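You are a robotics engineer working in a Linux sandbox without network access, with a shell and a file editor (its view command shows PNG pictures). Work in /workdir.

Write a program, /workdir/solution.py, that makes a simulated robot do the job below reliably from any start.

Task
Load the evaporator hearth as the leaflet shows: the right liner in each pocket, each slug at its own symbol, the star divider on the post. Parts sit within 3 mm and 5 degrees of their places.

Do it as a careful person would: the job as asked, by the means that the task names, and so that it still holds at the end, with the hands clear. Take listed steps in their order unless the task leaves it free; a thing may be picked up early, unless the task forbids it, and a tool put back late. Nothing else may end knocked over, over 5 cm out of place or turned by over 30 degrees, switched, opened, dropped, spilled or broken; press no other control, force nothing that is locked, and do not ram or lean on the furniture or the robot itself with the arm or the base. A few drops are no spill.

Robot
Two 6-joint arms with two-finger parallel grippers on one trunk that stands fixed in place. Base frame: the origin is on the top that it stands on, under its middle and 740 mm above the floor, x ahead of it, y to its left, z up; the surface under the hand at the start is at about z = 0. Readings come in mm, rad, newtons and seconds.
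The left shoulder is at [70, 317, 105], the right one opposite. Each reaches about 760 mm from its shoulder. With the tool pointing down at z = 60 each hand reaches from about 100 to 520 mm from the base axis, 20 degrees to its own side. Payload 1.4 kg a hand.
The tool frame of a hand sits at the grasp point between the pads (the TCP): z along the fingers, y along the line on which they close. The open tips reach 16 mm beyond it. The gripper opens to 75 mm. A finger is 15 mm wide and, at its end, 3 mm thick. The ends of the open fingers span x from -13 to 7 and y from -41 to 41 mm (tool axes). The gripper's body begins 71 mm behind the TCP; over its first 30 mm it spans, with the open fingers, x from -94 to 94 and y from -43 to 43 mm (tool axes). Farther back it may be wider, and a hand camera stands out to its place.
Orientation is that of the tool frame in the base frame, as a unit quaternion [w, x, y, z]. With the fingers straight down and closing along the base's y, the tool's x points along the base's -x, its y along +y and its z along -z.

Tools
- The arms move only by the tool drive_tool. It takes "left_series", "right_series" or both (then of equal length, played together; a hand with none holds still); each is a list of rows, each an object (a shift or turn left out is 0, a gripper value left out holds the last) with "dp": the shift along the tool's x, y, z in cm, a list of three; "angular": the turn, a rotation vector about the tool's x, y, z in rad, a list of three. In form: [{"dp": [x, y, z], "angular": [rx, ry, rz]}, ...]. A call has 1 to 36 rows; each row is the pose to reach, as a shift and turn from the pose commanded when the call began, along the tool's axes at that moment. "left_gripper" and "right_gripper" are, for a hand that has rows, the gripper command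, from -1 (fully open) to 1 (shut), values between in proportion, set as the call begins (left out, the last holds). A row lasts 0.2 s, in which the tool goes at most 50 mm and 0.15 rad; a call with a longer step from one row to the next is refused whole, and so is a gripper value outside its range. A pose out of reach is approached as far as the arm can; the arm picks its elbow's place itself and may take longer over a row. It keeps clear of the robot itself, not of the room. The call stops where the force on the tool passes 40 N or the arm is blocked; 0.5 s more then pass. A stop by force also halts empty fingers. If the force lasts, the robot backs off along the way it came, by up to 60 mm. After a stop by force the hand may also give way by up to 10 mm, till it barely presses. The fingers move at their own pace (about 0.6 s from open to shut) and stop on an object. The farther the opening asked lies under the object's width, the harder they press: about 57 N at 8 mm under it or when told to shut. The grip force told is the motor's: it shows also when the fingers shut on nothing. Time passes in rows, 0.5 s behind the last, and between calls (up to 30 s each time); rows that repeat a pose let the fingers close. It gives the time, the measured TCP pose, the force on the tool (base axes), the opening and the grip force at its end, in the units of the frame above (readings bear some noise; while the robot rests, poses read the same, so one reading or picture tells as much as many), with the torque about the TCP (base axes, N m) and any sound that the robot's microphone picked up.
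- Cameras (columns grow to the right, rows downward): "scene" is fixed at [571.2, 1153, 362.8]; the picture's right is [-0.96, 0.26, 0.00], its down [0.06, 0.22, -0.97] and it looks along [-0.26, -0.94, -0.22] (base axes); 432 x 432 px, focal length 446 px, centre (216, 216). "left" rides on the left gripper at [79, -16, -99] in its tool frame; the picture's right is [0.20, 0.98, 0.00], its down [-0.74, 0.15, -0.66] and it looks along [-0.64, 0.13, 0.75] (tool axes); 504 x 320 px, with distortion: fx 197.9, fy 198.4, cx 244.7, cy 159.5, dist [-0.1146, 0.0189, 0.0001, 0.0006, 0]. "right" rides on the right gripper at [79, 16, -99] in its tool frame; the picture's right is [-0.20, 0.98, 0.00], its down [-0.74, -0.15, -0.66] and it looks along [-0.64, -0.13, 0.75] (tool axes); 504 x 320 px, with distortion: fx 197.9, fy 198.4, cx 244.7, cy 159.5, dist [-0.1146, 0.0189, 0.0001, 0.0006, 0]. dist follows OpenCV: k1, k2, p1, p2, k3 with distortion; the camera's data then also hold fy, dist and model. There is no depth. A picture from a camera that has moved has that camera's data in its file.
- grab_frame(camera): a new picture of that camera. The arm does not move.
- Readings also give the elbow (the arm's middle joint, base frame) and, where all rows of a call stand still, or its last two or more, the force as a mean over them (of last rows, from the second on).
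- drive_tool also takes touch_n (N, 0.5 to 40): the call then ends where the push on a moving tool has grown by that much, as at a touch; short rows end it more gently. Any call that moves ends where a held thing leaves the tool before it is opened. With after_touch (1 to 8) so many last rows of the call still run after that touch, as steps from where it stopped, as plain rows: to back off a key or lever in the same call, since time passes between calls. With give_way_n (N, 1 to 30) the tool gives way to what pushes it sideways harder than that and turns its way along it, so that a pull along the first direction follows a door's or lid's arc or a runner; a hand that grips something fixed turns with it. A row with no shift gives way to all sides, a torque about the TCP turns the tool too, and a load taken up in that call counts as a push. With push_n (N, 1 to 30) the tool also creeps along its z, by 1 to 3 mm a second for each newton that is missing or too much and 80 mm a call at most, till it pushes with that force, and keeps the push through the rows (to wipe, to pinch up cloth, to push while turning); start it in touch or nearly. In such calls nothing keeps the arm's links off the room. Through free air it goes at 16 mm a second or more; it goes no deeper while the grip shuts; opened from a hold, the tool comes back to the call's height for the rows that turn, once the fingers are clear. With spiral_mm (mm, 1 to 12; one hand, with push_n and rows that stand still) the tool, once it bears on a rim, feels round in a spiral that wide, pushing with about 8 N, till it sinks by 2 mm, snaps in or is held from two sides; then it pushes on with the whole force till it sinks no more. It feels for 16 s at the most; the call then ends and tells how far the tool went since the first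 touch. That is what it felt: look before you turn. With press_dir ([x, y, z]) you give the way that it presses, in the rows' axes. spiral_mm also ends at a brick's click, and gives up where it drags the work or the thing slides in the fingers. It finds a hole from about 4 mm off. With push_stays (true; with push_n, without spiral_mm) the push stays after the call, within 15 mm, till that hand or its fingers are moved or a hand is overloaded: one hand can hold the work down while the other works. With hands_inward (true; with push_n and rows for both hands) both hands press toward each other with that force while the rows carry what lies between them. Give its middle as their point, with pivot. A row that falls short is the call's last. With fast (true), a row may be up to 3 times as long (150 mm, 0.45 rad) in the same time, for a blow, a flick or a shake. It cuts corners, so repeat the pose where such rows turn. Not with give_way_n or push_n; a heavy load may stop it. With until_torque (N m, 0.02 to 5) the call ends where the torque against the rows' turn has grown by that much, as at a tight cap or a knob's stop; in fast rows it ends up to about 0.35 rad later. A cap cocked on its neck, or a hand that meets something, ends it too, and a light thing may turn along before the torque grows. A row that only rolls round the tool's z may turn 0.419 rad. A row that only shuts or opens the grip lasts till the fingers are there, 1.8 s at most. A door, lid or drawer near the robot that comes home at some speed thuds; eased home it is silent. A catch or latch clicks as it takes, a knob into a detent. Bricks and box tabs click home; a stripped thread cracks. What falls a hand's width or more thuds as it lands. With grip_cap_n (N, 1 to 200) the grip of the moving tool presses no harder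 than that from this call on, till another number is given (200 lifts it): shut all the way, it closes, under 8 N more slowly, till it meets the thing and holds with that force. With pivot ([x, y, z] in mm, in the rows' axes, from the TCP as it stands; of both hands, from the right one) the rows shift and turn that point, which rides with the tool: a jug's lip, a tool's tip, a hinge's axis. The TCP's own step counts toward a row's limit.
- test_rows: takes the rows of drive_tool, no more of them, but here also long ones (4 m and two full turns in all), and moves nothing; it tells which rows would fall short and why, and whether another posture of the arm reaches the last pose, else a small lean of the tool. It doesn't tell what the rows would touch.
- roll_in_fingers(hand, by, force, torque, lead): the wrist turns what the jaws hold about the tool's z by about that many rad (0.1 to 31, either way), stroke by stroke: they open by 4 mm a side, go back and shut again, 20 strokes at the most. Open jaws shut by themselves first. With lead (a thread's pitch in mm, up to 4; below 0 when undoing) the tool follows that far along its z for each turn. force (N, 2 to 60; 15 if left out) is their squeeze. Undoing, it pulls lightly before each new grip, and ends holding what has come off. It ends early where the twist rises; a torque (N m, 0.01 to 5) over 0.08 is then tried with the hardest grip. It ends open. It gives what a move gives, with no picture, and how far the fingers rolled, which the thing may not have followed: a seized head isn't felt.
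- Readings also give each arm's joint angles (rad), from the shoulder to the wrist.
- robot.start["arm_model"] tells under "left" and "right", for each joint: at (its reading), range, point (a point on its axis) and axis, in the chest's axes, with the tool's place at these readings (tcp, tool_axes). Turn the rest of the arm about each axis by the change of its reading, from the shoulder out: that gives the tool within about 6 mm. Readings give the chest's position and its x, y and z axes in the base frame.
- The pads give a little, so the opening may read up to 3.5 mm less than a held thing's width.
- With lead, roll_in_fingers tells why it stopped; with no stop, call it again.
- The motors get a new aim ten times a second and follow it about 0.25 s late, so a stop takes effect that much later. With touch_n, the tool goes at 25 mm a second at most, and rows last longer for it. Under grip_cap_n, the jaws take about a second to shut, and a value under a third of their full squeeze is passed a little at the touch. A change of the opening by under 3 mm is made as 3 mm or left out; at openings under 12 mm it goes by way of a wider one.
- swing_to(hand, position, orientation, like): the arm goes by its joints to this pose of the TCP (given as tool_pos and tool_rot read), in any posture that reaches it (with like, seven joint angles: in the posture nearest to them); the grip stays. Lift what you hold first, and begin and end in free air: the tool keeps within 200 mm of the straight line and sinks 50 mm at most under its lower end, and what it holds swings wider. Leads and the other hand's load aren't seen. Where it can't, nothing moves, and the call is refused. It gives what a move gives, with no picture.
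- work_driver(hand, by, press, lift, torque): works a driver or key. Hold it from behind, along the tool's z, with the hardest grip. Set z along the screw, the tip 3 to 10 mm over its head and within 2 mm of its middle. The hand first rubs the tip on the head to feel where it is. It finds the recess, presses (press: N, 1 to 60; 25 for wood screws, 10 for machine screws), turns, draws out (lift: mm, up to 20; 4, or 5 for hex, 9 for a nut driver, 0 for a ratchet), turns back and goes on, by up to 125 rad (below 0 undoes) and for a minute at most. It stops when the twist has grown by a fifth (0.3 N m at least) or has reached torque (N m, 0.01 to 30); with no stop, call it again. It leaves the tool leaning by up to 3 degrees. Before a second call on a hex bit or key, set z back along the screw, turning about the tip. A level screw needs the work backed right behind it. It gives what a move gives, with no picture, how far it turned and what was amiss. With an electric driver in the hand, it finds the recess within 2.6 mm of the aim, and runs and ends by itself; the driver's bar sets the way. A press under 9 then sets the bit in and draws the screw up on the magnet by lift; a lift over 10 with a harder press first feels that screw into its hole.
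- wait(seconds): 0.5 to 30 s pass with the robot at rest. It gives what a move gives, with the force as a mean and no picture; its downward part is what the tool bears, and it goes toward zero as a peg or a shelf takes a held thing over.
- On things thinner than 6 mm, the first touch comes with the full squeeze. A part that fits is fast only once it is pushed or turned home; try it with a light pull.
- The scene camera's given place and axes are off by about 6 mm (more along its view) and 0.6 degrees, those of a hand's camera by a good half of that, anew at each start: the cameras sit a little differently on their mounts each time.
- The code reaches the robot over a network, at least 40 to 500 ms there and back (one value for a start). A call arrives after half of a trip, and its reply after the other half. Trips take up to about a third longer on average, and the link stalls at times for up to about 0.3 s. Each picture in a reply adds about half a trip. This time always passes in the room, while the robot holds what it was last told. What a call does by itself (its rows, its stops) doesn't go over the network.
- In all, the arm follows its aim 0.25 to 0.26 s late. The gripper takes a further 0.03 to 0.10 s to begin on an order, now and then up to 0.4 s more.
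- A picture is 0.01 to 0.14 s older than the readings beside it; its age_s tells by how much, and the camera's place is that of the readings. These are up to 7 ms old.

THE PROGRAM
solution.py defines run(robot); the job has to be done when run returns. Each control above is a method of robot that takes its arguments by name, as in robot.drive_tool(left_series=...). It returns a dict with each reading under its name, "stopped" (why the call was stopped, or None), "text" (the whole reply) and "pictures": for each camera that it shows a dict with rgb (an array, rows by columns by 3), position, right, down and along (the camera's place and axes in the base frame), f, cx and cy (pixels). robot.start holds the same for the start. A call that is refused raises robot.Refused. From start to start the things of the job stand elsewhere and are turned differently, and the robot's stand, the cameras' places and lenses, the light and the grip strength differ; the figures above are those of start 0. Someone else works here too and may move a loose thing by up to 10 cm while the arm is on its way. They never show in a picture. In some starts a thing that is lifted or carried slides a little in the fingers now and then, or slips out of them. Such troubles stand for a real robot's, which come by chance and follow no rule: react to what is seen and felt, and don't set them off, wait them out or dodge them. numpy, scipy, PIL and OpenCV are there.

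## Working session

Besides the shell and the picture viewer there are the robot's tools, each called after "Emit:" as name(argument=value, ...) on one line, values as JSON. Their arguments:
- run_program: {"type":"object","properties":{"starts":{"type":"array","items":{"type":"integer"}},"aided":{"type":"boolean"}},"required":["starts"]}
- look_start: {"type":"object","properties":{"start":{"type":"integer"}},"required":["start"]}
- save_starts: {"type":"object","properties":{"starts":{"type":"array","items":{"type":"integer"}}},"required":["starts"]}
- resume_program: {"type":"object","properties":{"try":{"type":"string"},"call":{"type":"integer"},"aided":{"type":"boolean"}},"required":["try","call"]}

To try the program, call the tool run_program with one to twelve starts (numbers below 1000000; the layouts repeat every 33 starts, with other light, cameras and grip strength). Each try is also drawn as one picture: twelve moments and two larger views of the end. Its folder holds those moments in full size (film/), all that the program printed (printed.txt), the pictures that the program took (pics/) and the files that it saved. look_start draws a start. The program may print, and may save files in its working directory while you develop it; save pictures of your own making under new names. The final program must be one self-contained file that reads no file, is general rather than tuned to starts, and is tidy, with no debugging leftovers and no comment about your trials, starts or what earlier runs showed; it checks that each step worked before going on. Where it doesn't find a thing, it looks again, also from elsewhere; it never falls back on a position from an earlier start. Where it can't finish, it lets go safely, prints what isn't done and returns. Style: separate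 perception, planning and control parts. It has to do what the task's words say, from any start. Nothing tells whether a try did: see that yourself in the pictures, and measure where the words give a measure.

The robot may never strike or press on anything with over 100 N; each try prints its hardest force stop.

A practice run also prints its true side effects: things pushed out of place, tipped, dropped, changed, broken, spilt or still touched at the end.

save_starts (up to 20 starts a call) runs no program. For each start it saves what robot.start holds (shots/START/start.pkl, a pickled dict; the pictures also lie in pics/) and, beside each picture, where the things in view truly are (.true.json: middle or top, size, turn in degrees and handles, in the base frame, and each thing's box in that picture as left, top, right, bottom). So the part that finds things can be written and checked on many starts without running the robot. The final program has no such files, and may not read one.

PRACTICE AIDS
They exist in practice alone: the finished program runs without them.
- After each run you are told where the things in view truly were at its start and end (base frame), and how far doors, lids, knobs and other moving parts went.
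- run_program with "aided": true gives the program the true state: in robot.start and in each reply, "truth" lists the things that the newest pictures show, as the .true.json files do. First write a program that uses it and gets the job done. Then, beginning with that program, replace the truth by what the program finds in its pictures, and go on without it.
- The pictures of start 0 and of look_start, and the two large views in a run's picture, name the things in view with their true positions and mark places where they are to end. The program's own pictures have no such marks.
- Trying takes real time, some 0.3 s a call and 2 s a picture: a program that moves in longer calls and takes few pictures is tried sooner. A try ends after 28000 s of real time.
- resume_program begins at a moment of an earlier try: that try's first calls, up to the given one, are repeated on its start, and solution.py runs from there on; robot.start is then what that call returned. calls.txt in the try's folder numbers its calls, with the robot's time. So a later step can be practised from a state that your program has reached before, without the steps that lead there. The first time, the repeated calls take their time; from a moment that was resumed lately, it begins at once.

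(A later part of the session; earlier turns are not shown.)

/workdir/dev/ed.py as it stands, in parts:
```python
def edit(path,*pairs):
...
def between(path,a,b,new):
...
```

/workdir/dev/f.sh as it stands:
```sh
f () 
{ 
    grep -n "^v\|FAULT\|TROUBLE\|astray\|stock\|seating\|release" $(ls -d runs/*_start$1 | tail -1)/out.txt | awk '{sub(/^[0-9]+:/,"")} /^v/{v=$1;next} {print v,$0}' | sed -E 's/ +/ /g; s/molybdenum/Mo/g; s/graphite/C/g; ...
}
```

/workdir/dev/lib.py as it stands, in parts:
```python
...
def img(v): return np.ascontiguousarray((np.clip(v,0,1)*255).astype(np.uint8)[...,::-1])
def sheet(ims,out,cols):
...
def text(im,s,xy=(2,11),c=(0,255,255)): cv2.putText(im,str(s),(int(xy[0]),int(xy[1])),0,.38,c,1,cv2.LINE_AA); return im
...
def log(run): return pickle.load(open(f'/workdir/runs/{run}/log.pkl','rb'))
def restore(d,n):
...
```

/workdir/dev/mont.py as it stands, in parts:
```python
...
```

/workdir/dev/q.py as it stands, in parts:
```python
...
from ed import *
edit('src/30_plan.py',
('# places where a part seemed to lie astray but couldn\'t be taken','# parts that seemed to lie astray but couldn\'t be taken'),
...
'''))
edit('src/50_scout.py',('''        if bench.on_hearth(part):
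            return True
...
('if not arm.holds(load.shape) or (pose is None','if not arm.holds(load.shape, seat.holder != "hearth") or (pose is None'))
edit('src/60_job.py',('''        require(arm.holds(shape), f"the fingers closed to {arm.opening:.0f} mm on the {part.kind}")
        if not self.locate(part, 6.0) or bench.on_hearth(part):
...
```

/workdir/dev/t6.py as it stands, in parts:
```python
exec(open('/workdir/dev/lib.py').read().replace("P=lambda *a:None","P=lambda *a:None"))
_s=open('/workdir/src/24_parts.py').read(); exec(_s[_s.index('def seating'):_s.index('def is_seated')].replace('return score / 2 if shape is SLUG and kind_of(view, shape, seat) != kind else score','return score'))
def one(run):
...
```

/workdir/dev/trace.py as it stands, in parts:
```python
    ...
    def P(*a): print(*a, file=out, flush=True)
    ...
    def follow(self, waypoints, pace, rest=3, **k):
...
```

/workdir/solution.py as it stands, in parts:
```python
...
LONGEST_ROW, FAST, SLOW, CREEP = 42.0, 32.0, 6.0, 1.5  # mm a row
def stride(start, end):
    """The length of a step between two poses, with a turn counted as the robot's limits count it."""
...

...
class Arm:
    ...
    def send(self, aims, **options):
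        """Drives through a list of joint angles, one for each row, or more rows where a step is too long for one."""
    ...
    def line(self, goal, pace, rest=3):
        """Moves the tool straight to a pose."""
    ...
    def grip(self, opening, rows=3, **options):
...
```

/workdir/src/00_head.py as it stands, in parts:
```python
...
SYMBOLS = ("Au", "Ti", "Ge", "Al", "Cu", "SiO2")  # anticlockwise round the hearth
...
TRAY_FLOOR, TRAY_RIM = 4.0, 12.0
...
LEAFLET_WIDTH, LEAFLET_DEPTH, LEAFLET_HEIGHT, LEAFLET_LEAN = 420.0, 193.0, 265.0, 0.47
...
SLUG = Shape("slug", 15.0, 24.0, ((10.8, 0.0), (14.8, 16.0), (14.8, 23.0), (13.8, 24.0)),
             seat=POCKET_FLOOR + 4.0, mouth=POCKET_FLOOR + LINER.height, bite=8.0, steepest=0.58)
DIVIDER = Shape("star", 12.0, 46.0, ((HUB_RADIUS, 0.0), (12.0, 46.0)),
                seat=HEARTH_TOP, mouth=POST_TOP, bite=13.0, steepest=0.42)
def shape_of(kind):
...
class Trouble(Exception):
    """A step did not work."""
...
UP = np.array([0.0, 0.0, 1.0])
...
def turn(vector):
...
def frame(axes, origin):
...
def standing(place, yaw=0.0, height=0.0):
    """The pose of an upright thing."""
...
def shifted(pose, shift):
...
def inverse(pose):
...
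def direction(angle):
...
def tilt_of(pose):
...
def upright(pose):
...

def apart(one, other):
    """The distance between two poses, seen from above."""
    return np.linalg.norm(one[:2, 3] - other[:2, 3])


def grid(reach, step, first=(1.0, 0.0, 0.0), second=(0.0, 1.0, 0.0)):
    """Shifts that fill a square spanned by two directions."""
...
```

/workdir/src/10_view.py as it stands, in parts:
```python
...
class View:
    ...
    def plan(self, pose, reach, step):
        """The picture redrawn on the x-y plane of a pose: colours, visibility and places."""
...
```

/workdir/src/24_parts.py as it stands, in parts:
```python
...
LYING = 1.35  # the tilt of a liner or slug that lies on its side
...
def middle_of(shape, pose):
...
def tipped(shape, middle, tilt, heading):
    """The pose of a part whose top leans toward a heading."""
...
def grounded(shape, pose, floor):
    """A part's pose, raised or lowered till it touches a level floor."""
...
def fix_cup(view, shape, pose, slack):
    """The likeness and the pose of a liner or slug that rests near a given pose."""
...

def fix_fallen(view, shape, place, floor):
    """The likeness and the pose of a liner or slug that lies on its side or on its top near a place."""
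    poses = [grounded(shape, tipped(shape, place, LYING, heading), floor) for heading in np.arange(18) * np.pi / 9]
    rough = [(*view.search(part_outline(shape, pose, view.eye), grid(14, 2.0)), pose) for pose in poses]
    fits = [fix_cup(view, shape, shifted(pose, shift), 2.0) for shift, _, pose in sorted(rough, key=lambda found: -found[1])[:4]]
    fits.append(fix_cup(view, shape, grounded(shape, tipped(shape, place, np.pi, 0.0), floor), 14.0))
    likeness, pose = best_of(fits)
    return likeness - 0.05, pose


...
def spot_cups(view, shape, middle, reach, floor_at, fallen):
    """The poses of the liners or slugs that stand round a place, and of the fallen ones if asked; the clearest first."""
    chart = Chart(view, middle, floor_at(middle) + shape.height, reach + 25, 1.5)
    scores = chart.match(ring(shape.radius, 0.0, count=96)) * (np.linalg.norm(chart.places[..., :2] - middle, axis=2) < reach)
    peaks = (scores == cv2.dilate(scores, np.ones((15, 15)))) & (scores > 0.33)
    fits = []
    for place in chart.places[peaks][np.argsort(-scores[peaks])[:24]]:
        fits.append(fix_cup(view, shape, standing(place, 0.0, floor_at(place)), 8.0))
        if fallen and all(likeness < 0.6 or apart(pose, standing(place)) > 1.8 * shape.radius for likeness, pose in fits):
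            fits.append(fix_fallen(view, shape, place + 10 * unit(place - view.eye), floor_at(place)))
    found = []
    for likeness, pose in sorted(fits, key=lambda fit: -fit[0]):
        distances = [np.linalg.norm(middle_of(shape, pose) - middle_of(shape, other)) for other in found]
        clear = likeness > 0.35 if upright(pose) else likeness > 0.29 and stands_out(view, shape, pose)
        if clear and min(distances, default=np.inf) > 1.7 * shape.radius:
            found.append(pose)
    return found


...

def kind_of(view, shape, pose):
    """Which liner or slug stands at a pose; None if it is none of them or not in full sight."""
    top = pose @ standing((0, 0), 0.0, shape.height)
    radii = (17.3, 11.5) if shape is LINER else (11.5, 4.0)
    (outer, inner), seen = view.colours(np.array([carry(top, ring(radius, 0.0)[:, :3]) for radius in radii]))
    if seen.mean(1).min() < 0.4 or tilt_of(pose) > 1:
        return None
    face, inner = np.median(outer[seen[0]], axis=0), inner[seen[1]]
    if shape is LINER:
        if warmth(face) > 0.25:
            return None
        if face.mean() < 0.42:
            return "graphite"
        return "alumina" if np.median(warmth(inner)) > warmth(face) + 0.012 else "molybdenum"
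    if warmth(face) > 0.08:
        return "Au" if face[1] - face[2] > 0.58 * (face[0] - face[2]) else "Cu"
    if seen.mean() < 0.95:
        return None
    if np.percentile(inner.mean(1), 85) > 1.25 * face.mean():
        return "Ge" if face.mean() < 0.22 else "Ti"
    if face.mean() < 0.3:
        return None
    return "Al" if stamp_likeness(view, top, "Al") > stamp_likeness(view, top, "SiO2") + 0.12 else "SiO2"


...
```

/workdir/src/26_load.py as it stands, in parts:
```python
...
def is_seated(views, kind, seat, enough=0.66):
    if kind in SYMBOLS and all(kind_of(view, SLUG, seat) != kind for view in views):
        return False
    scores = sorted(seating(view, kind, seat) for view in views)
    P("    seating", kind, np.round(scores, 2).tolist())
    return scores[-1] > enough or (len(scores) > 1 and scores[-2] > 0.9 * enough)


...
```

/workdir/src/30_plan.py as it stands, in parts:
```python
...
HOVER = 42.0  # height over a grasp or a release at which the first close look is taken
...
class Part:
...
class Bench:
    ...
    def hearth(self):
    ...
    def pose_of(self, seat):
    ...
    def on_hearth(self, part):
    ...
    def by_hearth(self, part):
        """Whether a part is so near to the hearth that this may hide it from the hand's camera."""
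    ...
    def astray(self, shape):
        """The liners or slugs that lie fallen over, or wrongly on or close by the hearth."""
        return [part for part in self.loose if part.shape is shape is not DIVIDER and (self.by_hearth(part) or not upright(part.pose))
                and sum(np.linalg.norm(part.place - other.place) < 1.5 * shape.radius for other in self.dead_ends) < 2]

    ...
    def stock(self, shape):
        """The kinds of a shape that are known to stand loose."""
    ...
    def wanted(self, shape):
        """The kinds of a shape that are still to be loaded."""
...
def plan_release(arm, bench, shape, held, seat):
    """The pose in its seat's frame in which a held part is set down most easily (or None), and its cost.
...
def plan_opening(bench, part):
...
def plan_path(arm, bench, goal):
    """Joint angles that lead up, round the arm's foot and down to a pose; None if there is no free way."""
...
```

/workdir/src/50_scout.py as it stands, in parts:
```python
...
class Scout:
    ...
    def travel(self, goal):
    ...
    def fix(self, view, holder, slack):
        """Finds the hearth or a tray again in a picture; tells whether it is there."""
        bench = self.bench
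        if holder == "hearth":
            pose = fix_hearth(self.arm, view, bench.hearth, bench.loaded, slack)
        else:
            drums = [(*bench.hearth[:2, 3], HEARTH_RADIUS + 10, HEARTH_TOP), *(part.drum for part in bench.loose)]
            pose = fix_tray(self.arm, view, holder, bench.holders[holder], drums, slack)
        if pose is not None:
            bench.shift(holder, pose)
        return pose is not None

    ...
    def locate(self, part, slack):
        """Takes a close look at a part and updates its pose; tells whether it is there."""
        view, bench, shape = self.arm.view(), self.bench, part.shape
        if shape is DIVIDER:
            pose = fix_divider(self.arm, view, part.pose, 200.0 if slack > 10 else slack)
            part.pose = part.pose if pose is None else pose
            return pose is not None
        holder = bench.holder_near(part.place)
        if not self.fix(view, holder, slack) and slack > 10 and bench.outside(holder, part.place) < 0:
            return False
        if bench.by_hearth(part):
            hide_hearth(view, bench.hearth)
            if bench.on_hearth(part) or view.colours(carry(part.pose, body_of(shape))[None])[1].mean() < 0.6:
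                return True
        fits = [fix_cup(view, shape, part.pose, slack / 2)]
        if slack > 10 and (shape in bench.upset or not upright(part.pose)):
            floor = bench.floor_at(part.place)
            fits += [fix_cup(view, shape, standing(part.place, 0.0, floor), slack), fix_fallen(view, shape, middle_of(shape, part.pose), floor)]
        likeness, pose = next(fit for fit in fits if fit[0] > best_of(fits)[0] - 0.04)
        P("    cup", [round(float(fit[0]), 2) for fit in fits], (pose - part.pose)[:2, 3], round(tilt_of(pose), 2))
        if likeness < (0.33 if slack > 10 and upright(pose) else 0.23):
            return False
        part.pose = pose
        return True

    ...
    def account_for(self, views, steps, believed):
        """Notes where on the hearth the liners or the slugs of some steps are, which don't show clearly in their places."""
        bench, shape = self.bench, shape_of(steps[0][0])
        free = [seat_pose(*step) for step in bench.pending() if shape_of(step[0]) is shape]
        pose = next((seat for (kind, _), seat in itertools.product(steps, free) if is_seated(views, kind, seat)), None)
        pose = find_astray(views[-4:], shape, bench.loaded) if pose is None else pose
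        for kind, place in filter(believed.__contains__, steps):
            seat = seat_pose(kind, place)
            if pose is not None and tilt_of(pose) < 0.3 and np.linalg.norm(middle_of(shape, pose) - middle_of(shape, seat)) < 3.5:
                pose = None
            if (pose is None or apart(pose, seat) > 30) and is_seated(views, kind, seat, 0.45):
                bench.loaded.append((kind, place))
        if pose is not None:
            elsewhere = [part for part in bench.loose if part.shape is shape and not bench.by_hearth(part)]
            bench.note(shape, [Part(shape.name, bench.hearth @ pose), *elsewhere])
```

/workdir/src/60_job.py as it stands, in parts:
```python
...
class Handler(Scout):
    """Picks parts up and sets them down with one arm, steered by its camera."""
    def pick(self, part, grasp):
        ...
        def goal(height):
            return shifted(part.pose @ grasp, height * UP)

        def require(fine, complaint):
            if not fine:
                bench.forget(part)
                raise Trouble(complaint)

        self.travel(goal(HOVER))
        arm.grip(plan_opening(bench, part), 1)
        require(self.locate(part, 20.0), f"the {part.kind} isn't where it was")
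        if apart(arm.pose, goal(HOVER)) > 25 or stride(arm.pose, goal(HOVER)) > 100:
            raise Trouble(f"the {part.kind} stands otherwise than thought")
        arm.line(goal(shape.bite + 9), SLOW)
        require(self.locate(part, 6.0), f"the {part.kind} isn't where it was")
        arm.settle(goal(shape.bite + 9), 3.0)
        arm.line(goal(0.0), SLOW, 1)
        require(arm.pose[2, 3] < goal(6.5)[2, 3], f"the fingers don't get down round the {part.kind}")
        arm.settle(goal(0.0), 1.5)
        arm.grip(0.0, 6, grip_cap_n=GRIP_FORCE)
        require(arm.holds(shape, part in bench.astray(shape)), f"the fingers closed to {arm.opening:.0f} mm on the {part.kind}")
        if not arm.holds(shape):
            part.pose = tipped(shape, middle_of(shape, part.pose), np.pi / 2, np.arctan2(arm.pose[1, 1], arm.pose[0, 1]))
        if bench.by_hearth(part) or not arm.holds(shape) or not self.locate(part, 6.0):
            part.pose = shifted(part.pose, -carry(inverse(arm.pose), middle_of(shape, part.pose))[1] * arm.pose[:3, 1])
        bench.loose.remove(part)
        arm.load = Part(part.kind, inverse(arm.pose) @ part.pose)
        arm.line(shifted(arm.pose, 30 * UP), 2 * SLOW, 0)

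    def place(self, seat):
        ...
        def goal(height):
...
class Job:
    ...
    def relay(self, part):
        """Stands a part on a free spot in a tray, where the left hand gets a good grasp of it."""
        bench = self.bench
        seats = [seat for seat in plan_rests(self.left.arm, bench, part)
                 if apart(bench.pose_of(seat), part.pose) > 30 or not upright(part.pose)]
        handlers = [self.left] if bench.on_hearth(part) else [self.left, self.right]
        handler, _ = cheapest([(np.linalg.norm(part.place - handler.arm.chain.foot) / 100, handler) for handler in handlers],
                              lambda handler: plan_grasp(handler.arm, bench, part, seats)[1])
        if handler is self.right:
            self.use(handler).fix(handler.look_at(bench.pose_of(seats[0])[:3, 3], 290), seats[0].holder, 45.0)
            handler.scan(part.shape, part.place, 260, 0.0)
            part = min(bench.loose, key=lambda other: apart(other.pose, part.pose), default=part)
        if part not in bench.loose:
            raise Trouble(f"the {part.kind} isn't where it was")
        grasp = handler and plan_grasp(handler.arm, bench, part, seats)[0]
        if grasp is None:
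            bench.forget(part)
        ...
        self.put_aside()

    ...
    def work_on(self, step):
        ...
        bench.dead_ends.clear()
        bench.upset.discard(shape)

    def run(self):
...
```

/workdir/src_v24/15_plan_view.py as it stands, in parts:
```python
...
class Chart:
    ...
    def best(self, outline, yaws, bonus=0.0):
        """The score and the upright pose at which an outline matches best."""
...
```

```bash
cd /workdir; python3 - <<'E'
import sys; sys.path.insert(0,'dev')
from ed import *
edit('src/24_parts.py',("def kind_of(view, shape, pose):","def kind_of(view, shape, pose, shaded=False):"),("        if face.mean() < 0.42:","        if face.mean() < (0.29 if shaded else 0.42):"),
('''    """The likeness and the pose of a liner or slug that lies on its side or on its top near a place."""
    poses = [grounded(shape, tipped(shape, place, LYING, heading), floor) for heading in np.arange(18) * np.pi / 9]
''','''    """The likeness and the pose of a liner or slug that lies near a place: on its side, on its top or on another one."""
    poses = [grounded(shape, tipped(shape, place, tilt, 2 * np.pi * index / count), floor + height)
             for tilt, count, height in ((LYING, 18, 0.0), (0.5, 8, 16.0), (0.0, 1, 18.0), (0.0, 1, shape.height))
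             for index in range(count) if shape is LINER or height in (0.0, shape.height)]
'''))
edit('src/26_load.py',("    if kind in SYMBOLS and all(kind_of(view, SLUG, seat) != kind for view in views):","    if kind != \"divider\" and all(kind_of(view, shape_of(kind), seat, shaded=True) != kind for view in views):"))
between('src/50_scout.py',"            if pose is not None and tilt_of(pose) < 0.3 and","        if pose is not None:\n            elsewhere","""            offset = np.inf if pose is None else np.linalg.norm(middle_of(shape, pose) - middle_of(shape, seat)) + 6 * tilt_of(pose)
            if not 5 < offset < 35 and is_seated(views, kind, seat, 0.45):
                bench.loaded.append((kind, place))
                pose = None if offset <= 5 else pose
""")
edit('src/30_plan.py',('''        """The liners or slugs that lie fallen over, or wrongly on or close by the hearth."""
        return [part for part in self.loose if part.shape is shape is not DIVIDER and (self.by_hearth(part) or not upright(part.pose))
''','''        """The liners or slugs that lie fallen over, on one another, or wrongly on or close by the hearth."""
        return [part for part in self.loose if part.shape is shape is not DIVIDER and (self.by_hearth(part) or not stands(part.pose))
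'''))
edit('src/00_head.py',('''def apart(''','''def stands(pose):
    """Whether a part stands upright on the bench or in a tray."""
    return upright(pose) and pose[2, 3] < TRAY_RIM


def apart('''))
edit('src/24_parts.py',("likeness > 0.35 if upright(pose) else","likeness > 0.35 if stands(pose) else"))
edit('src/50_scout.py',("(shape in bench.upset or not upright(part.pose))","(shape in bench.upset or not stands(part.pose))"),
("            fits += [fix_cup(view, shape, standing(part.place, 0.0, floor), slack), fix_fallen(view, shape, middle_of(shape, part.pose), floor)]\n",
"""            fits += [fix_cup(view, shape, standing(part.place, 0.0, floor), slack), fix_fallen(view, shape, middle_of(shape, part.pose), floor, 26.0)]
"""))
edit('src/24_parts.py',("def fix_fallen(view, shape, place, floor):","def fix_fallen(view, shape, place, floor, slack=14.0):"),("grid(14, 2.0)), pose)","grid(slack, 2.0)), pose)"),("np.pi, 0.0), floor), 14.0))","np.pi, 0.0), floor), slack))"))
edit('src/60_job.py',("> 30 or not upright(part.pose)]","> 30 or not stands(part.pose)]"),
("""        self.travel(goal(HOVER))
        arm.grip(plan_opening(bench, part), 1)
""","""        stood = stands(part.pose)
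        self.travel(goal(HOVER))
        arm.grip(plan_opening(bench, part), 1)
"""),
("if apart(arm.pose, goal(HOVER)) > 25 or stride(arm.pose, goal(HOVER)) > 100:","if apart(arm.pose, goal(HOVER)) > 25 or stride(arm.pose, goal(HOVER)) > 100 or stands(part.pose) != stood:"),
("        bench.upset.discard(shape)\n","        if bench.stock(shape) == bench.wanted(shape):\n            bench.upset.discard(shape)\n"),
("""        bench.loose.remove(part)
        arm.load =""","""        bench.loose.remove(part)
        if part.pose[2, 3] > TRAY_RIM + 4 and not bench.on_hearth(part):  # it lay on another one
            bench.loose.append(Part(shape.name, standing(part.place, 0.0, TRAY_FLOOR)))
        arm.load ="""))
E
grep -n "upright(" src/*.py | cut -c1-170
cat > dev/e8.py <<'E'


# ---- dev: own faults: stack a part on a neighbour, or drop the star
_place = Handler.place; _cnt = Counter()
def _faulty(self, seat):
    arm, b, load = self.arm, self.bench, self.arm.load
    rng = np.random.default_rng(int(arm.reply['time'] * 100))
    k = len(b.loaded)
    if seat.holder != "hearth": return _place(self, seat)
    _cnt[k] += 1
    others = [p for p in b.loose if p.shape is load.shape]
    if _cnt[k] > 1 or (load.shape is not DIVIDER and (not others or rng.random() > .2)): return _place(self, seat)
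    if load.shape is DIVIDER:
        rest, _ = plan_release(arm, b, load.shape, load.pose, seat)
        path = plan_path(arm, b, shifted(b.pose_of(seat) @ rest, HOVER * UP) @ inverse(load.pose)); n = rng.integers(1, len(path))
        arm.follow(path[:n], FAST, 0); P('   !! FAULT drop', load.kind, arm.pose[:3, 3])
        arm.send(list(np.linspace(arm.aim, path[min(n + 1, len(path) - 1)], 5)[1:]), left_gripper=-0.4); arm.grip(0.)
        raise Trouble("dropped")
    o = min(others, key=lambda p: apart(p.pose, arm.pose))
    arm.line(shifted(arm.pose, 15 * UP), SLOW)
    arm.line(shifted(arm.pose, np.r_[o.place - (arm.pose @ load.pose)[:2, 3] + rng.uniform(0, 8) * direction(rng.uniform(0, 6.3)), 0]), SLOW)
    P('   !! FAULT stack', load.kind, o.kind); arm.grip(60.); arm.line(shifted(arm.pose, 15 * UP), SLOW); arm.grip(0.)
    raise Trouble("stacked")
Handler.place = _faulty
E
cat src/*.py dev/e8.py dev/trace.py > solution.py
```

```text
src/00_head.py:139:def upright(pose):
src/00_head.py:145:    return upright(pose) and pose[2, 3] < TRAY_RIM
src/30_plan.py:359:    for tilt, roll in itertools.product(np.arange(-0.45, steepest, 0.05 if upright(part.pose) else 0.1), np.arange(-1.8, 1.9, 0.3)):
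src/50_scout.py:151:        P("    stock", [(part.kind, *part.place.astype(int).tolist(), *([] if upright(part.pose) else ["FALLEN"])) for part in bench.loose if part.sha
src/50_scout.py:173:        if likeness < (0.33 if slack > 10 and upright(pose) else 0.23):
```

Emit:
run_program(starts=[236,238,240,241,244,245], aided=true)

```text
start 236: the program ran to its end; ended at 1003 s after 548 calls; force stops 0; side effects: none; picture: runs/029_start236/film.png
truly, at the start (base frame, mm): molybdenum liner middle [555.0, 322.0, 16.0], turned -160.0 degrees; gold slug middle [182.0, 17.0, 16.0], turned -100.0 degrees; graphite liner middle [597.0, 411.0, 16.0], turned -160.0 degrees; titanium slug middle [168.0, 103.0, 16.0], turned -136.0 degrees; alumina liner middle [465.0, 364.0, 16.0], turned -160.0 degrees; germanium slug middle [254.0, 118.0, 16.0], turned -118.0 degrees; graphite liner middle [489.0, 298.0, 16.0], turned -160.0 degrees; aluminium slug middle [132.0, 53.0, 16.0], turned -127.0 degrees; molybdenum liner middle [531.0, 388.0, 16.0], turned -160.0 degrees; copper slug middle [204.0, 154.0, 16.0], turned -145.0 degrees; graphite liner middle [621.0, 345.0, 16.0], turned -160.0 degrees; silica slug middle [218.0, 68.0, 16.0], turned -109.0 degrees; star divider middle [260.0, -160.0, 23.0], turned 117.0 degrees; leaflet middle [588.0, -15.0, 133.0], turned -137.0 degrees; slug tray middle [193.0, 85.0, 6.0], turned -125.0 degrees; liner tray middle [543.0, 355.0, 6.0], turned -160.0 degrees
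truly, at the end (base frame, mm): molybdenum liner middle [331.0, 235.0, 53.0], turned -177.0 degrees; gold slug middle [332.0, 235.0, 57.0], turned -40.0 degrees; graphite liner middle [317.0, 184.0, 53.0], turned 105.0 degrees; titanium slug middle [316.0, 184.0, 57.0], turned -83.0 degrees; alumina liner middle [355.0, 148.0, 53.0], turned 173.0 degrees; germanium slug middle [355.0, 147.0, 57.0], turned -59.0 degrees; graphite liner middle [404.0, 161.0, 53.0], turned -178.0 degrees; aluminium slug middle [404.0, 161.0, 57.0], turned -84.0 degrees; molybdenum liner middle [418.0, 211.0, 53.0], turned -165.0 degrees; copper slug middle [418.0, 211.0, 57.0], turned -116.0 degrees; graphite liner middle [381.0, 248.0, 53.0], turned 171.0 degrees; silica slug middle [381.0, 248.0, 57.0], turned -66.0 degrees; star divider middle [368.0, 198.0, 79.0], turned 165.0 degrees; glove box middle [-60.0, -647.0, 35.0], turned -131.0 degrees
Trouble: stacked
Trouble: stacked
Trouble: the left arm can't reach along a straight line
Trouble: the left arm can't reach along a straight line
Trouble: stacked
Trouble: the slug stands otherwise than thought
Trouble: dropped
The hearth is loaded.

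start 238: the program ran to its end; ended at 973 s after 539 calls; force stops 0; side effects: none; picture: runs/029_start238/film.png
truly, at the start (base frame, mm): molybdenum liner middle [566.0, 396.0, 16.0], turned -138.0 degrees; gold slug middle [128.0, 28.0, 16.0], turned -131.0 degrees; graphite liner middle [571.0, 495.0, 16.0], turned -138.0 degrees; titanium slug middle [159.0, 110.0, 16.0], turned -167.0 degrees; alumina liner middle [467.0, 401.0, 16.0], turned -138.0 degrees; germanium slug middle [241.0, 78.0, 16.0], turned -149.0 degrees; graphite liner middle [514.0, 349.0, 16.0], turned -138.0 degrees; aluminium slug middle [103.0, 85.0, 16.0], turned -158.0 degrees; molybdenum liner middle [519.0, 448.0, 16.0], turned -138.0 degrees; copper slug middle [216.0, 135.0, 16.0], turned -176.0 degrees; graphite liner middle [618.0, 443.0, 16.0], turned -138.0 degrees; silica slug middle [184.0, 53.0, 16.0], turned -140.0 degrees; star divider middle [222.0, -183.0, 23.0], turned -158.0 degrees; leaflet middle [555.0, 46.0, 133.0], turned -139.0 degrees; slug tray middle [172.0, 81.0, 6.0], turned -156.0 degrees; liner tray middle [542.0, 422.0, 6.0], turned -138.0 degrees
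truly, at the end (base frame, mm): molybdenum liner middle [332.0, 235.0, 53.0], turned -166.0 degrees; gold slug middle [331.0, 235.0, 57.0], turned -84.0 degrees; graphite liner middle [317.0, 184.0, 53.0], turned 178.0 degrees; titanium slug middle [317.0, 184.0, 57.0], turned -107.0 degrees; alumina liner middle [354.0, 148.0, 53.0], turned -107.0 degrees; germanium slug middle [354.0, 148.0, 57.0], turned -118.0 degrees; graphite liner middle [404.0, 161.0, 53.0], turned -166.0 degrees; aluminium slug middle [405.0, 161.0, 57.0], turned -63.0 degrees; molybdenum liner middle [418.0, 212.0, 53.0], turned -167.0 degrees; copper slug middle [418.0, 211.0, 57.0], turned -118.0 degrees; graphite liner middle [382.0, 249.0, 53.0], turned -164.0 degrees; silica slug middle [382.0, 248.0, 57.0], turned -76.0 degrees; star divider middle [368.0, 198.0, 79.0], turned -135.0 degrees; glove box middle [-60.0, -647.0, 35.0], turned -131.0 degrees
Trouble: the graphite isn't where it was
Trouble: stacked
Trouble: the alumina stands otherwise than thought
Trouble: stacked
Trouble: stacked
Trouble: neither hand can take the slug
Trouble: the left camera can't be brought over [ 74. 391.]
Trouble: the left camera can't be brought over [ -2. 126.]
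Trouble: dropped
The hearth is loaded.

start 240: the program ran to its end; ended at 626 s after 382 calls; force stops 0; side effects: none; picture: runs/029_start240/film.png
truly, at the start (base frame, mm): molybdenum liner middle [609.0, 387.0, 16.0], turned -105.0 degrees; gold slug middle [164.0, 22.0, 16.0], turned -97.0 degrees; graphite liner middle [559.0, 473.0, 16.0], turned -105.0 degrees; titanium slug middle [143.0, 107.0, 16.0], turned -133.0 degrees; alumina liner middle [523.0, 338.0, 16.0], turned -105.0 degrees; germanium slug middle [229.0, 127.0, 16.0], turned -115.0 degrees; graphite liner middle [591.0, 320.0, 16.0], turned -105.0 degrees; aluminium slug middle [111.0, 54.0, 16.0], turned -124.0 degrees; molybdenum liner middle [541.0, 406.0, 16.0], turned -105.0 degrees; copper slug middle [176.0, 160.0, 16.0], turned -142.0 degrees; graphite liner middle [627.0, 455.0, 16.0], turned -105.0 degrees; silica slug middle [196.0, 74.0, 16.0], turned -106.0 degrees; star divider middle [293.0, -101.0, 23.0], turned -26.0 degrees; leaflet middle [625.0, 26.0, 133.0], turned -135.0 degrees; slug tray middle [170.0, 91.0, 6.0], turned -122.0 degrees
truly, at the end (base frame, mm): molybdenum liner middle [331.0, 234.0, 53.0], turned -132.0 degrees; gold slug middle [331.0, 234.0, 57.0], turned -31.0 degrees; graphite liner middle [404.0, 161.0, 53.0], turned -147.0 degrees; titanium slug middle [317.0, 184.0, 57.0], turned -88.0 degrees; alumina liner middle [354.0, 147.0, 53.0], turned -130.0 degrees; germanium slug middle [354.0, 147.0, 57.0], turned -98.0 degrees; graphite liner middle [318.0, 184.0, 53.0], turned -133.0 degrees; aluminium slug middle [404.0, 162.0, 57.0], turned -105.0 degrees; molybdenum liner middle [418.0, 211.0, 53.0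], turned -133.0 degrees; copper slug middle [418.0, 211.0, 57.0], turned -64.0 degrees; graphite liner middle [381.0, 248.0, 53.0], turned -135.0 degrees; silica slug middle [381.0, 248.0, 57.0], turned -60.0 degrees; star divider middle [368.0, 198.0, 79.0], turned -15.0 degrees; glove box middle [-60.0, -647.0, 35.0], turned -131.0 degrees
Trouble: the left arm can't reach along a straight line
Trouble: dropped
The hearth is loaded.

start 241: the program ran to its end; ended at 1142 s after 566 calls; force stops 0; side effects: none; picture: runs/029_start241/film.png
truly, at the start (base frame, mm): molybdenum liner middle [506.0, 446.0, 16.0], turned -132.0 degrees; gold slug middle [127.0, 90.0, 16.0], turned -118.0 degrees; graphite liner middle [501.0, 545.0, 16.0], turned -132.0 degrees; titanium slug middle [139.0, 176.0, 16.0], turned -154.0 degrees; alumina liner middle [407.0, 441.0, 16.0], turned -132.0 degrees; germanium slug middle [226.0, 164.0, 16.0], turned -136.0 degrees; graphite liner middle [459.0, 394.0, 16.0], turned -132.0 degrees; aluminium slug middle [90.0, 139.0, 16.0], turned -145.0 degrees; molybdenum liner middle [454.0, 493.0, 16.0], turned -132.0 degrees; copper slug middle [189.0, 214.0, 16.0], turned -163.0 degrees; graphite liner middle [553.0, 498.0, 16.0], turned -132.0 degrees; silica slug middle [177.0, 127.0, 16.0], turned -127.0 degrees; star divider middle [277.0, -210.0, 23.0], turned 134.0 degrees; leaflet middle [529.0, 30.0, 133.0], turned -132.0 degrees; liner tray middle [480.0, 469.0, 6.0], turned -132.0 degrees
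truly, at the end (base frame, mm): molybdenum liner middle [330.0, 235.0, 53.0], turned -165.0 degrees; gold slug middle [330.0, 235.0, 57.0], turned -60.0 degrees; graphite liner middle [318.0, 185.0, 53.0], turned -179.0 degrees; titanium slug middle [318.0, 185.0, 57.0], turned -169.0 degrees; alumina liner middle [354.0, 148.0, 53.0], turned -180.0 degrees; germanium slug middle [354.0, 147.0, 57.0], turned -122.0 degrees; graphite liner middle [405.0, 161.0, 53.0], turned -164.0 degrees; aluminium slug middle [405.0, 161.0, 57.0], turned -40.0 degrees; molybdenum liner middle [418.0, 212.0, 53.0], turned -178.0 degrees; copper slug middle [419.0, 212.0, 57.0], turned -50.0 degrees; graphite liner middle [381.0, 249.0, 53.0], turned -165.0 degrees; silica slug middle [381.0, 249.0, 57.0], turned -69.0 degrees; star divider middle [368.0, 198.0, 79.0], turned -15.0 degrees; glove box middle [-60.0, -647.0, 35.0], turned -131.0 degrees; slug tray middle [152.0, 153.0, 6.0], turned -142.0 degrees; liner tray middle [480.0, 469.0, 6.0], turned -132.0 degrees
Trouble: stacked
Trouble: stacked
Trouble: the Cu stands otherwise than thought
Trouble: dropped
Trouble: the left camera can't be brought over [164. 141.]
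Trouble: the left camera can't be brought over [164. 141.]
The hearth is loaded.

start 244: the program ran to its end; ended at 1119 s after 572 calls; force stops 0; side effects: none; picture: runs/029_start244/film.png
truly, at the start (base frame, mm): molybdenum liner middle [559.0, 405.0, 16.0], turned -125.0 degrees; gold slug middle [163.0, 23.0, 16.0], turned -120.0 degrees; graphite liner middle [542.0, 502.0, 16.0], turned -125.0 degrees; titanium slug middle [178.0, 110.0, 16.0], turned -156.0 degrees; alumina liner middle [462.0, 387.0, 16.0], turned -125.0 degrees; germanium slug middle [264.0, 95.0, 16.0], turned -138.0 degrees; graphite liner middle [519.0, 347.0, 16.0], turned -125.0 degrees; aluminium slug middle [127.0, 74.0, 16.0], turned -147.0 degrees; molybdenum liner middle [502.0, 445.0, 16.0], turned -125.0 degrees; copper slug middle [228.0, 146.0, 16.0], turned -165.0 degrees; graphite liner middle [599.0, 462.0, 16.0], turned -125.0 degrees; silica slug middle [213.0, 59.0, 16.0], turned -129.0 degrees; star divider middle [313.0, -112.0, 23.0], turned -64.0 degrees; leaflet middle [625.0, 26.0, 133.0], turned -135.0 degrees; slug tray middle [196.0, 84.0, 6.0], turned -145.0 degrees; liner tray middle [530.0, 425.0, 6.0], turned -125.0 degrees
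truly, at the end (base frame, mm): molybdenum liner middle [331.0, 235.0, 53.0], turned -154.0 degrees; gold slug middle [331.0, 235.0, 57.0], turned -56.0 degrees; graphite liner middle [318.0, 185.0, 53.0], turned -162.0 degrees; titanium slug middle [317.0, 185.0, 57.0], turned -123.0 degrees; alumina liner middle [354.0, 148.0, 53.0], turned -133.0 degrees; germanium slug middle [354.0, 148.0, 57.0], turned -116.0 degrees; graphite liner middle [405.0, 161.0, 53.0], turned -154.0 degrees; aluminium slug middle [405.0, 161.0, 57.0], turned -102.0 degrees; molybdenum liner middle [418.0, 211.0, 53.0], turned -151.0 degrees; copper slug middle [418.0, 211.0, 57.0], turned -131.0 degrees; graphite liner middle [381.0, 248.0, 53.0], turned -148.0 degrees; silica slug middle [381.0, 249.0, 57.0], turned -99.0 degrees; star divider middle [367.0, 198.0, 79.0], turned -15.0 degrees; glove box middle [-60.0, -647.0, 35.0], turned -131.0 degrees
Trouble: the left arm can't reach along a straight line
Trouble: stacked
Trouble: the fingers closed to 0 mm on the slug
Trouble: the fingers closed to 0 mm on the slug
Trouble: the left camera can't be brought over [142. 374.]
Trouble: the left camera can't be brought over [  7. 140.]
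Trouble: the Ge stands otherwise than thought
Trouble: stacked
Trouble: dropped
The hearth is loaded.

start 245: the program ran to its end; ended at 1053 s after 514 calls; force stops 0; side effects: none; picture: runs/029_start245/film.png
truly, at the start (base frame, mm): molybdenum liner middle [539.0, 379.0, 16.0], turned -161.0 degrees; gold slug middle [123.0, 36.0, 16.0], turned -119.0 degrees; graphite liner middle [581.0, 468.0, 16.0], turned -161.0 degrees; titanium slug middle [136.0, 123.0, 16.0], turned -155.0 degrees; alumina liner middle [449.0, 422.0, 16.0], turned -161.0 degrees; germanium slug middle [223.0, 110.0, 16.0], turned -137.0 degrees; graphite liner middle [472.0, 356.0, 16.0], turned -161.0 degrees; aluminium slug middle [86.0, 86.0, 16.0], turned -146.0 degrees; molybdenum liner middle [515.0, 445.0, 16.0], turned -161.0 degrees; copper slug middle [186.0, 160.0, 16.0], turned -164.0 degrees; graphite liner middle [605.0, 402.0, 16.0], turned -161.0 degrees; silica slug middle [173.0, 73.0, 16.0], turned -128.0 degrees; star divider middle [271.0, -196.0, 23.0], turned -11.0 degrees; liner tray middle [527.0, 412.0, 6.0], turned -161.0 degrees; leaflet middle [583.0, 49.0, 133.0], turned -135.0 degrees; slug tray middle [155.0, 98.0, 6.0], turned -144.0 degrees
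truly, at the end (base frame, mm): molybdenum liner middle [331.0, 235.0, 53.0], turned -174.0 degrees; gold slug middle [331.0, 235.0, 57.0], turned -56.0 degrees; graphite liner middle [318.0, 184.0, 53.0], turned 155.0 degrees; titanium slug middle [318.0, 185.0, 57.0], turned -133.0 degrees; alumina liner middle [355.0, 148.0, 53.0], turned 156.0 degrees; germanium slug middle [355.0, 148.0, 57.0], turned -120.0 degrees; graphite liner middle [405.0, 161.0, 53.0], turned 167.0 degrees; aluminium slug middle [405.0, 161.0, 57.0], turned -87.0 degrees; molybdenum liner middle [418.0, 212.0, 53.0], turned 174.0 degrees; copper slug middle [418.0, 212.0, 57.0], turned -137.0 degrees; graphite liner middle [381.0, 248.0, 53.0], turned -171.0 degrees; silica slug middle [381.0, 248.0, 57.0], turned -72.0 degrees; star divider middle [367.0, 198.0, 79.0], turned 105.0 degrees; glove box middle [-60.0, -647.0, 35.0], turned -131.0 degrees
Trouble: the left arm can't reach along a straight line
Trouble: the liner stands otherwise than thought
Trouble: stacked
Trouble: the slug isn't where it was
Trouble: the slug stands otherwise than thought
Trouble: dropped
The hearth is loaded.
```

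```bash
cd /workdir; . dev/f.sh; python3 - <<'E'
exec(open('/workdir/dev/lib.py').read())
for s in (236,238,240,241,244,245):
    d=log(f'029_start{s}'); last=set(); print('\n',s,end=' ')
    for n,e in enumerate(d['log']):
        t={(*map(int,x['centre']),x.get('tilt')) for x in e['truth'] if x['name'].startswith('star')}
        if t-last and not e['load']: print(n,*(t-last),end=' | ')
        last|=t
E
echo; f 238 0 22 | grep -v "seat\|release"; f 241 0 999 | grep -A14 "FAULT drop"; f 244 0 999 | grep -A22 "FAULT stack" | head -24 | cut -c1-120
```

```text
 236 0 (260, -160, 23, 0) | 139 (261, -162, 23, 0) | 146 (368, 198, 79, 0) | 
 238 0 (222, -183, 23, 0) | 143 (223, -183, 23, 0) | 144 (260, 70, 35, 0) | 147 (261, 71, 35, 0) | 151 (368, 198, 79, 0) | 
 240 0 (293, -101, 23, 0) | 99 (293, -102, 23, 0) | 100 (369, 151, 92, 0) | 106 (368, 198, 79, 0) | 
 241 0 (277, -210, 23, 0) | 130 (277, -211, 23, 0) | 133 (155, 148, 27, 0) | 136 (156, 149, 27, 0) | 137 (237, 134, 35, 0) | 150 (237, 133, 35, 0) | 154 (368, 198, 79, 0) | 
 244 0 (313, -112, 23, 0) | 152 (314, -112, 23, 0) | 153 (279, 79, 35, 8) | 156 (278, 78, 35, 8) | 160 (367, 198, 79, 0) | 
 245 0 (271, -196, 23, 0) | 124 (270, -196, 23, 0) | 127 (154, 98, 27, 0) | 131 (153, 98, 27, 0) | 134 (154, 99, 27, 0) | 138 (367, 198, 79, 0) | 
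v1 stock [alumina 469 409 C 571 506 C 517 358 C 619 455 Mo 568 407 Mo 520 457] 
v2 TROUBLE the C isnt where it was
v2 TROUBLE the left arm cant reach along a straight line
v2 TROUBLE the left arm cant reach along a straight line
v2 TROUBLE the left arm cant reach along a straight line
v3 stock [C 517 382 C 571 501 C 619 449 Mo 519 451 alumina 468 403 Mo 567 399] 
v136 !! FAULT drop divider [309.2 162. 139.3]
v136 TROUBLE dropped
v138 seating divider [0.13]
v138 seating Ge [0.78]
v138 seating Ti [0.93]
v138 seating Au [0.69]
v138 seating Al [0.8]
v138 seating Cu [0.64]
v138 seating SiO2 [0.91]
v139 seating divider [0.1 0.13]
v139 seating Cu [0.57 0.64]
v140 seating divider [0.1 0.11 0.13]
v140 seating Cu [0.57 0.64 0.7]
v141 seating divider [0.09 0.1 0.11 0.13]
v146 TROUBLE the left camera cant be brought over [164. 141.]
v25 !! FAULT stack alumina Mo
v25 TROUBLE the left arm cant reach along a straight line
v25 TROUBLE the left arm cant reach along a straight line
v25 TROUBLE the left arm cant reach along a straight line
v25 TROUBLE the left arm cant reach along a straight line
v25 TROUBLE the left arm cant reach along a straight line
v25 TROUBLE the left arm cant reach along a straight line
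v26 stock [Mo 563 409 alumina 503 446 FALLEN] ODD
v31 release alumina [ 0.1 -0.2 2.5] 1.0
v32 stock [Mo 501 446 alumina 472 402 Mo 560 411] 
v38 release alumina [-0.2 -0.2 2.8] 2.8
v39 seating alumina [0.87]
v45 release Mo [-1. -1.4 2.4] 2.7
v46 seating Mo [0.69]
v52 release Mo [-2.6 0.3 2.9] 3.4
v53 seating C [0.66]
v53 seating C [0.71]
v53 seating alumina [0.8]
v53 seating Mo [0.77]
v53 seating Mo [0.66]
v54 seating C [0.63 0.67]
v54 seating C [0.66 0.67]
v55 stock [Al 126 71 SiO2 213 61 Cu 223 147 Ge 262 98 Au 164 22 Ti 174 109] 
v58 !! FAULT stack Ge SiO2
```

```bash
cd /workdir; python3 - <<'E'
exec(open('/workdir/dev/lib.py').read())
ims=[]
for run in [x.split('/')[-2] for x in sorted(glob.glob('/workdir/runs/02[4789]*/log.pkl'))][::3][:12]:
    d=log(run); best=(-1,None)
    for n,e in enumerate(d['log'][:70]):
        if e['leaflet'] is None or e['load'] or not e['tag'].endswith(('look_at','inspect')): continue
        J,A,v,_=restore(d,n)
        pose=e['leaflet']@frame(turn([np.pi/2-LEAFLET_LEAN,0,0]),[0,-LEAFLET_DEPTH/2,0])@standing((0,148))
        c,s,_=v.plan(pose,(215,150),1.15)
        if s.mean()>best[0]: best=(s.mean(),c[::-1])
    ims.append(text(img(best[1]),run))
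sheet(ims,'/workdir/view/a.png',4)
E
```

```text
(no output)
```

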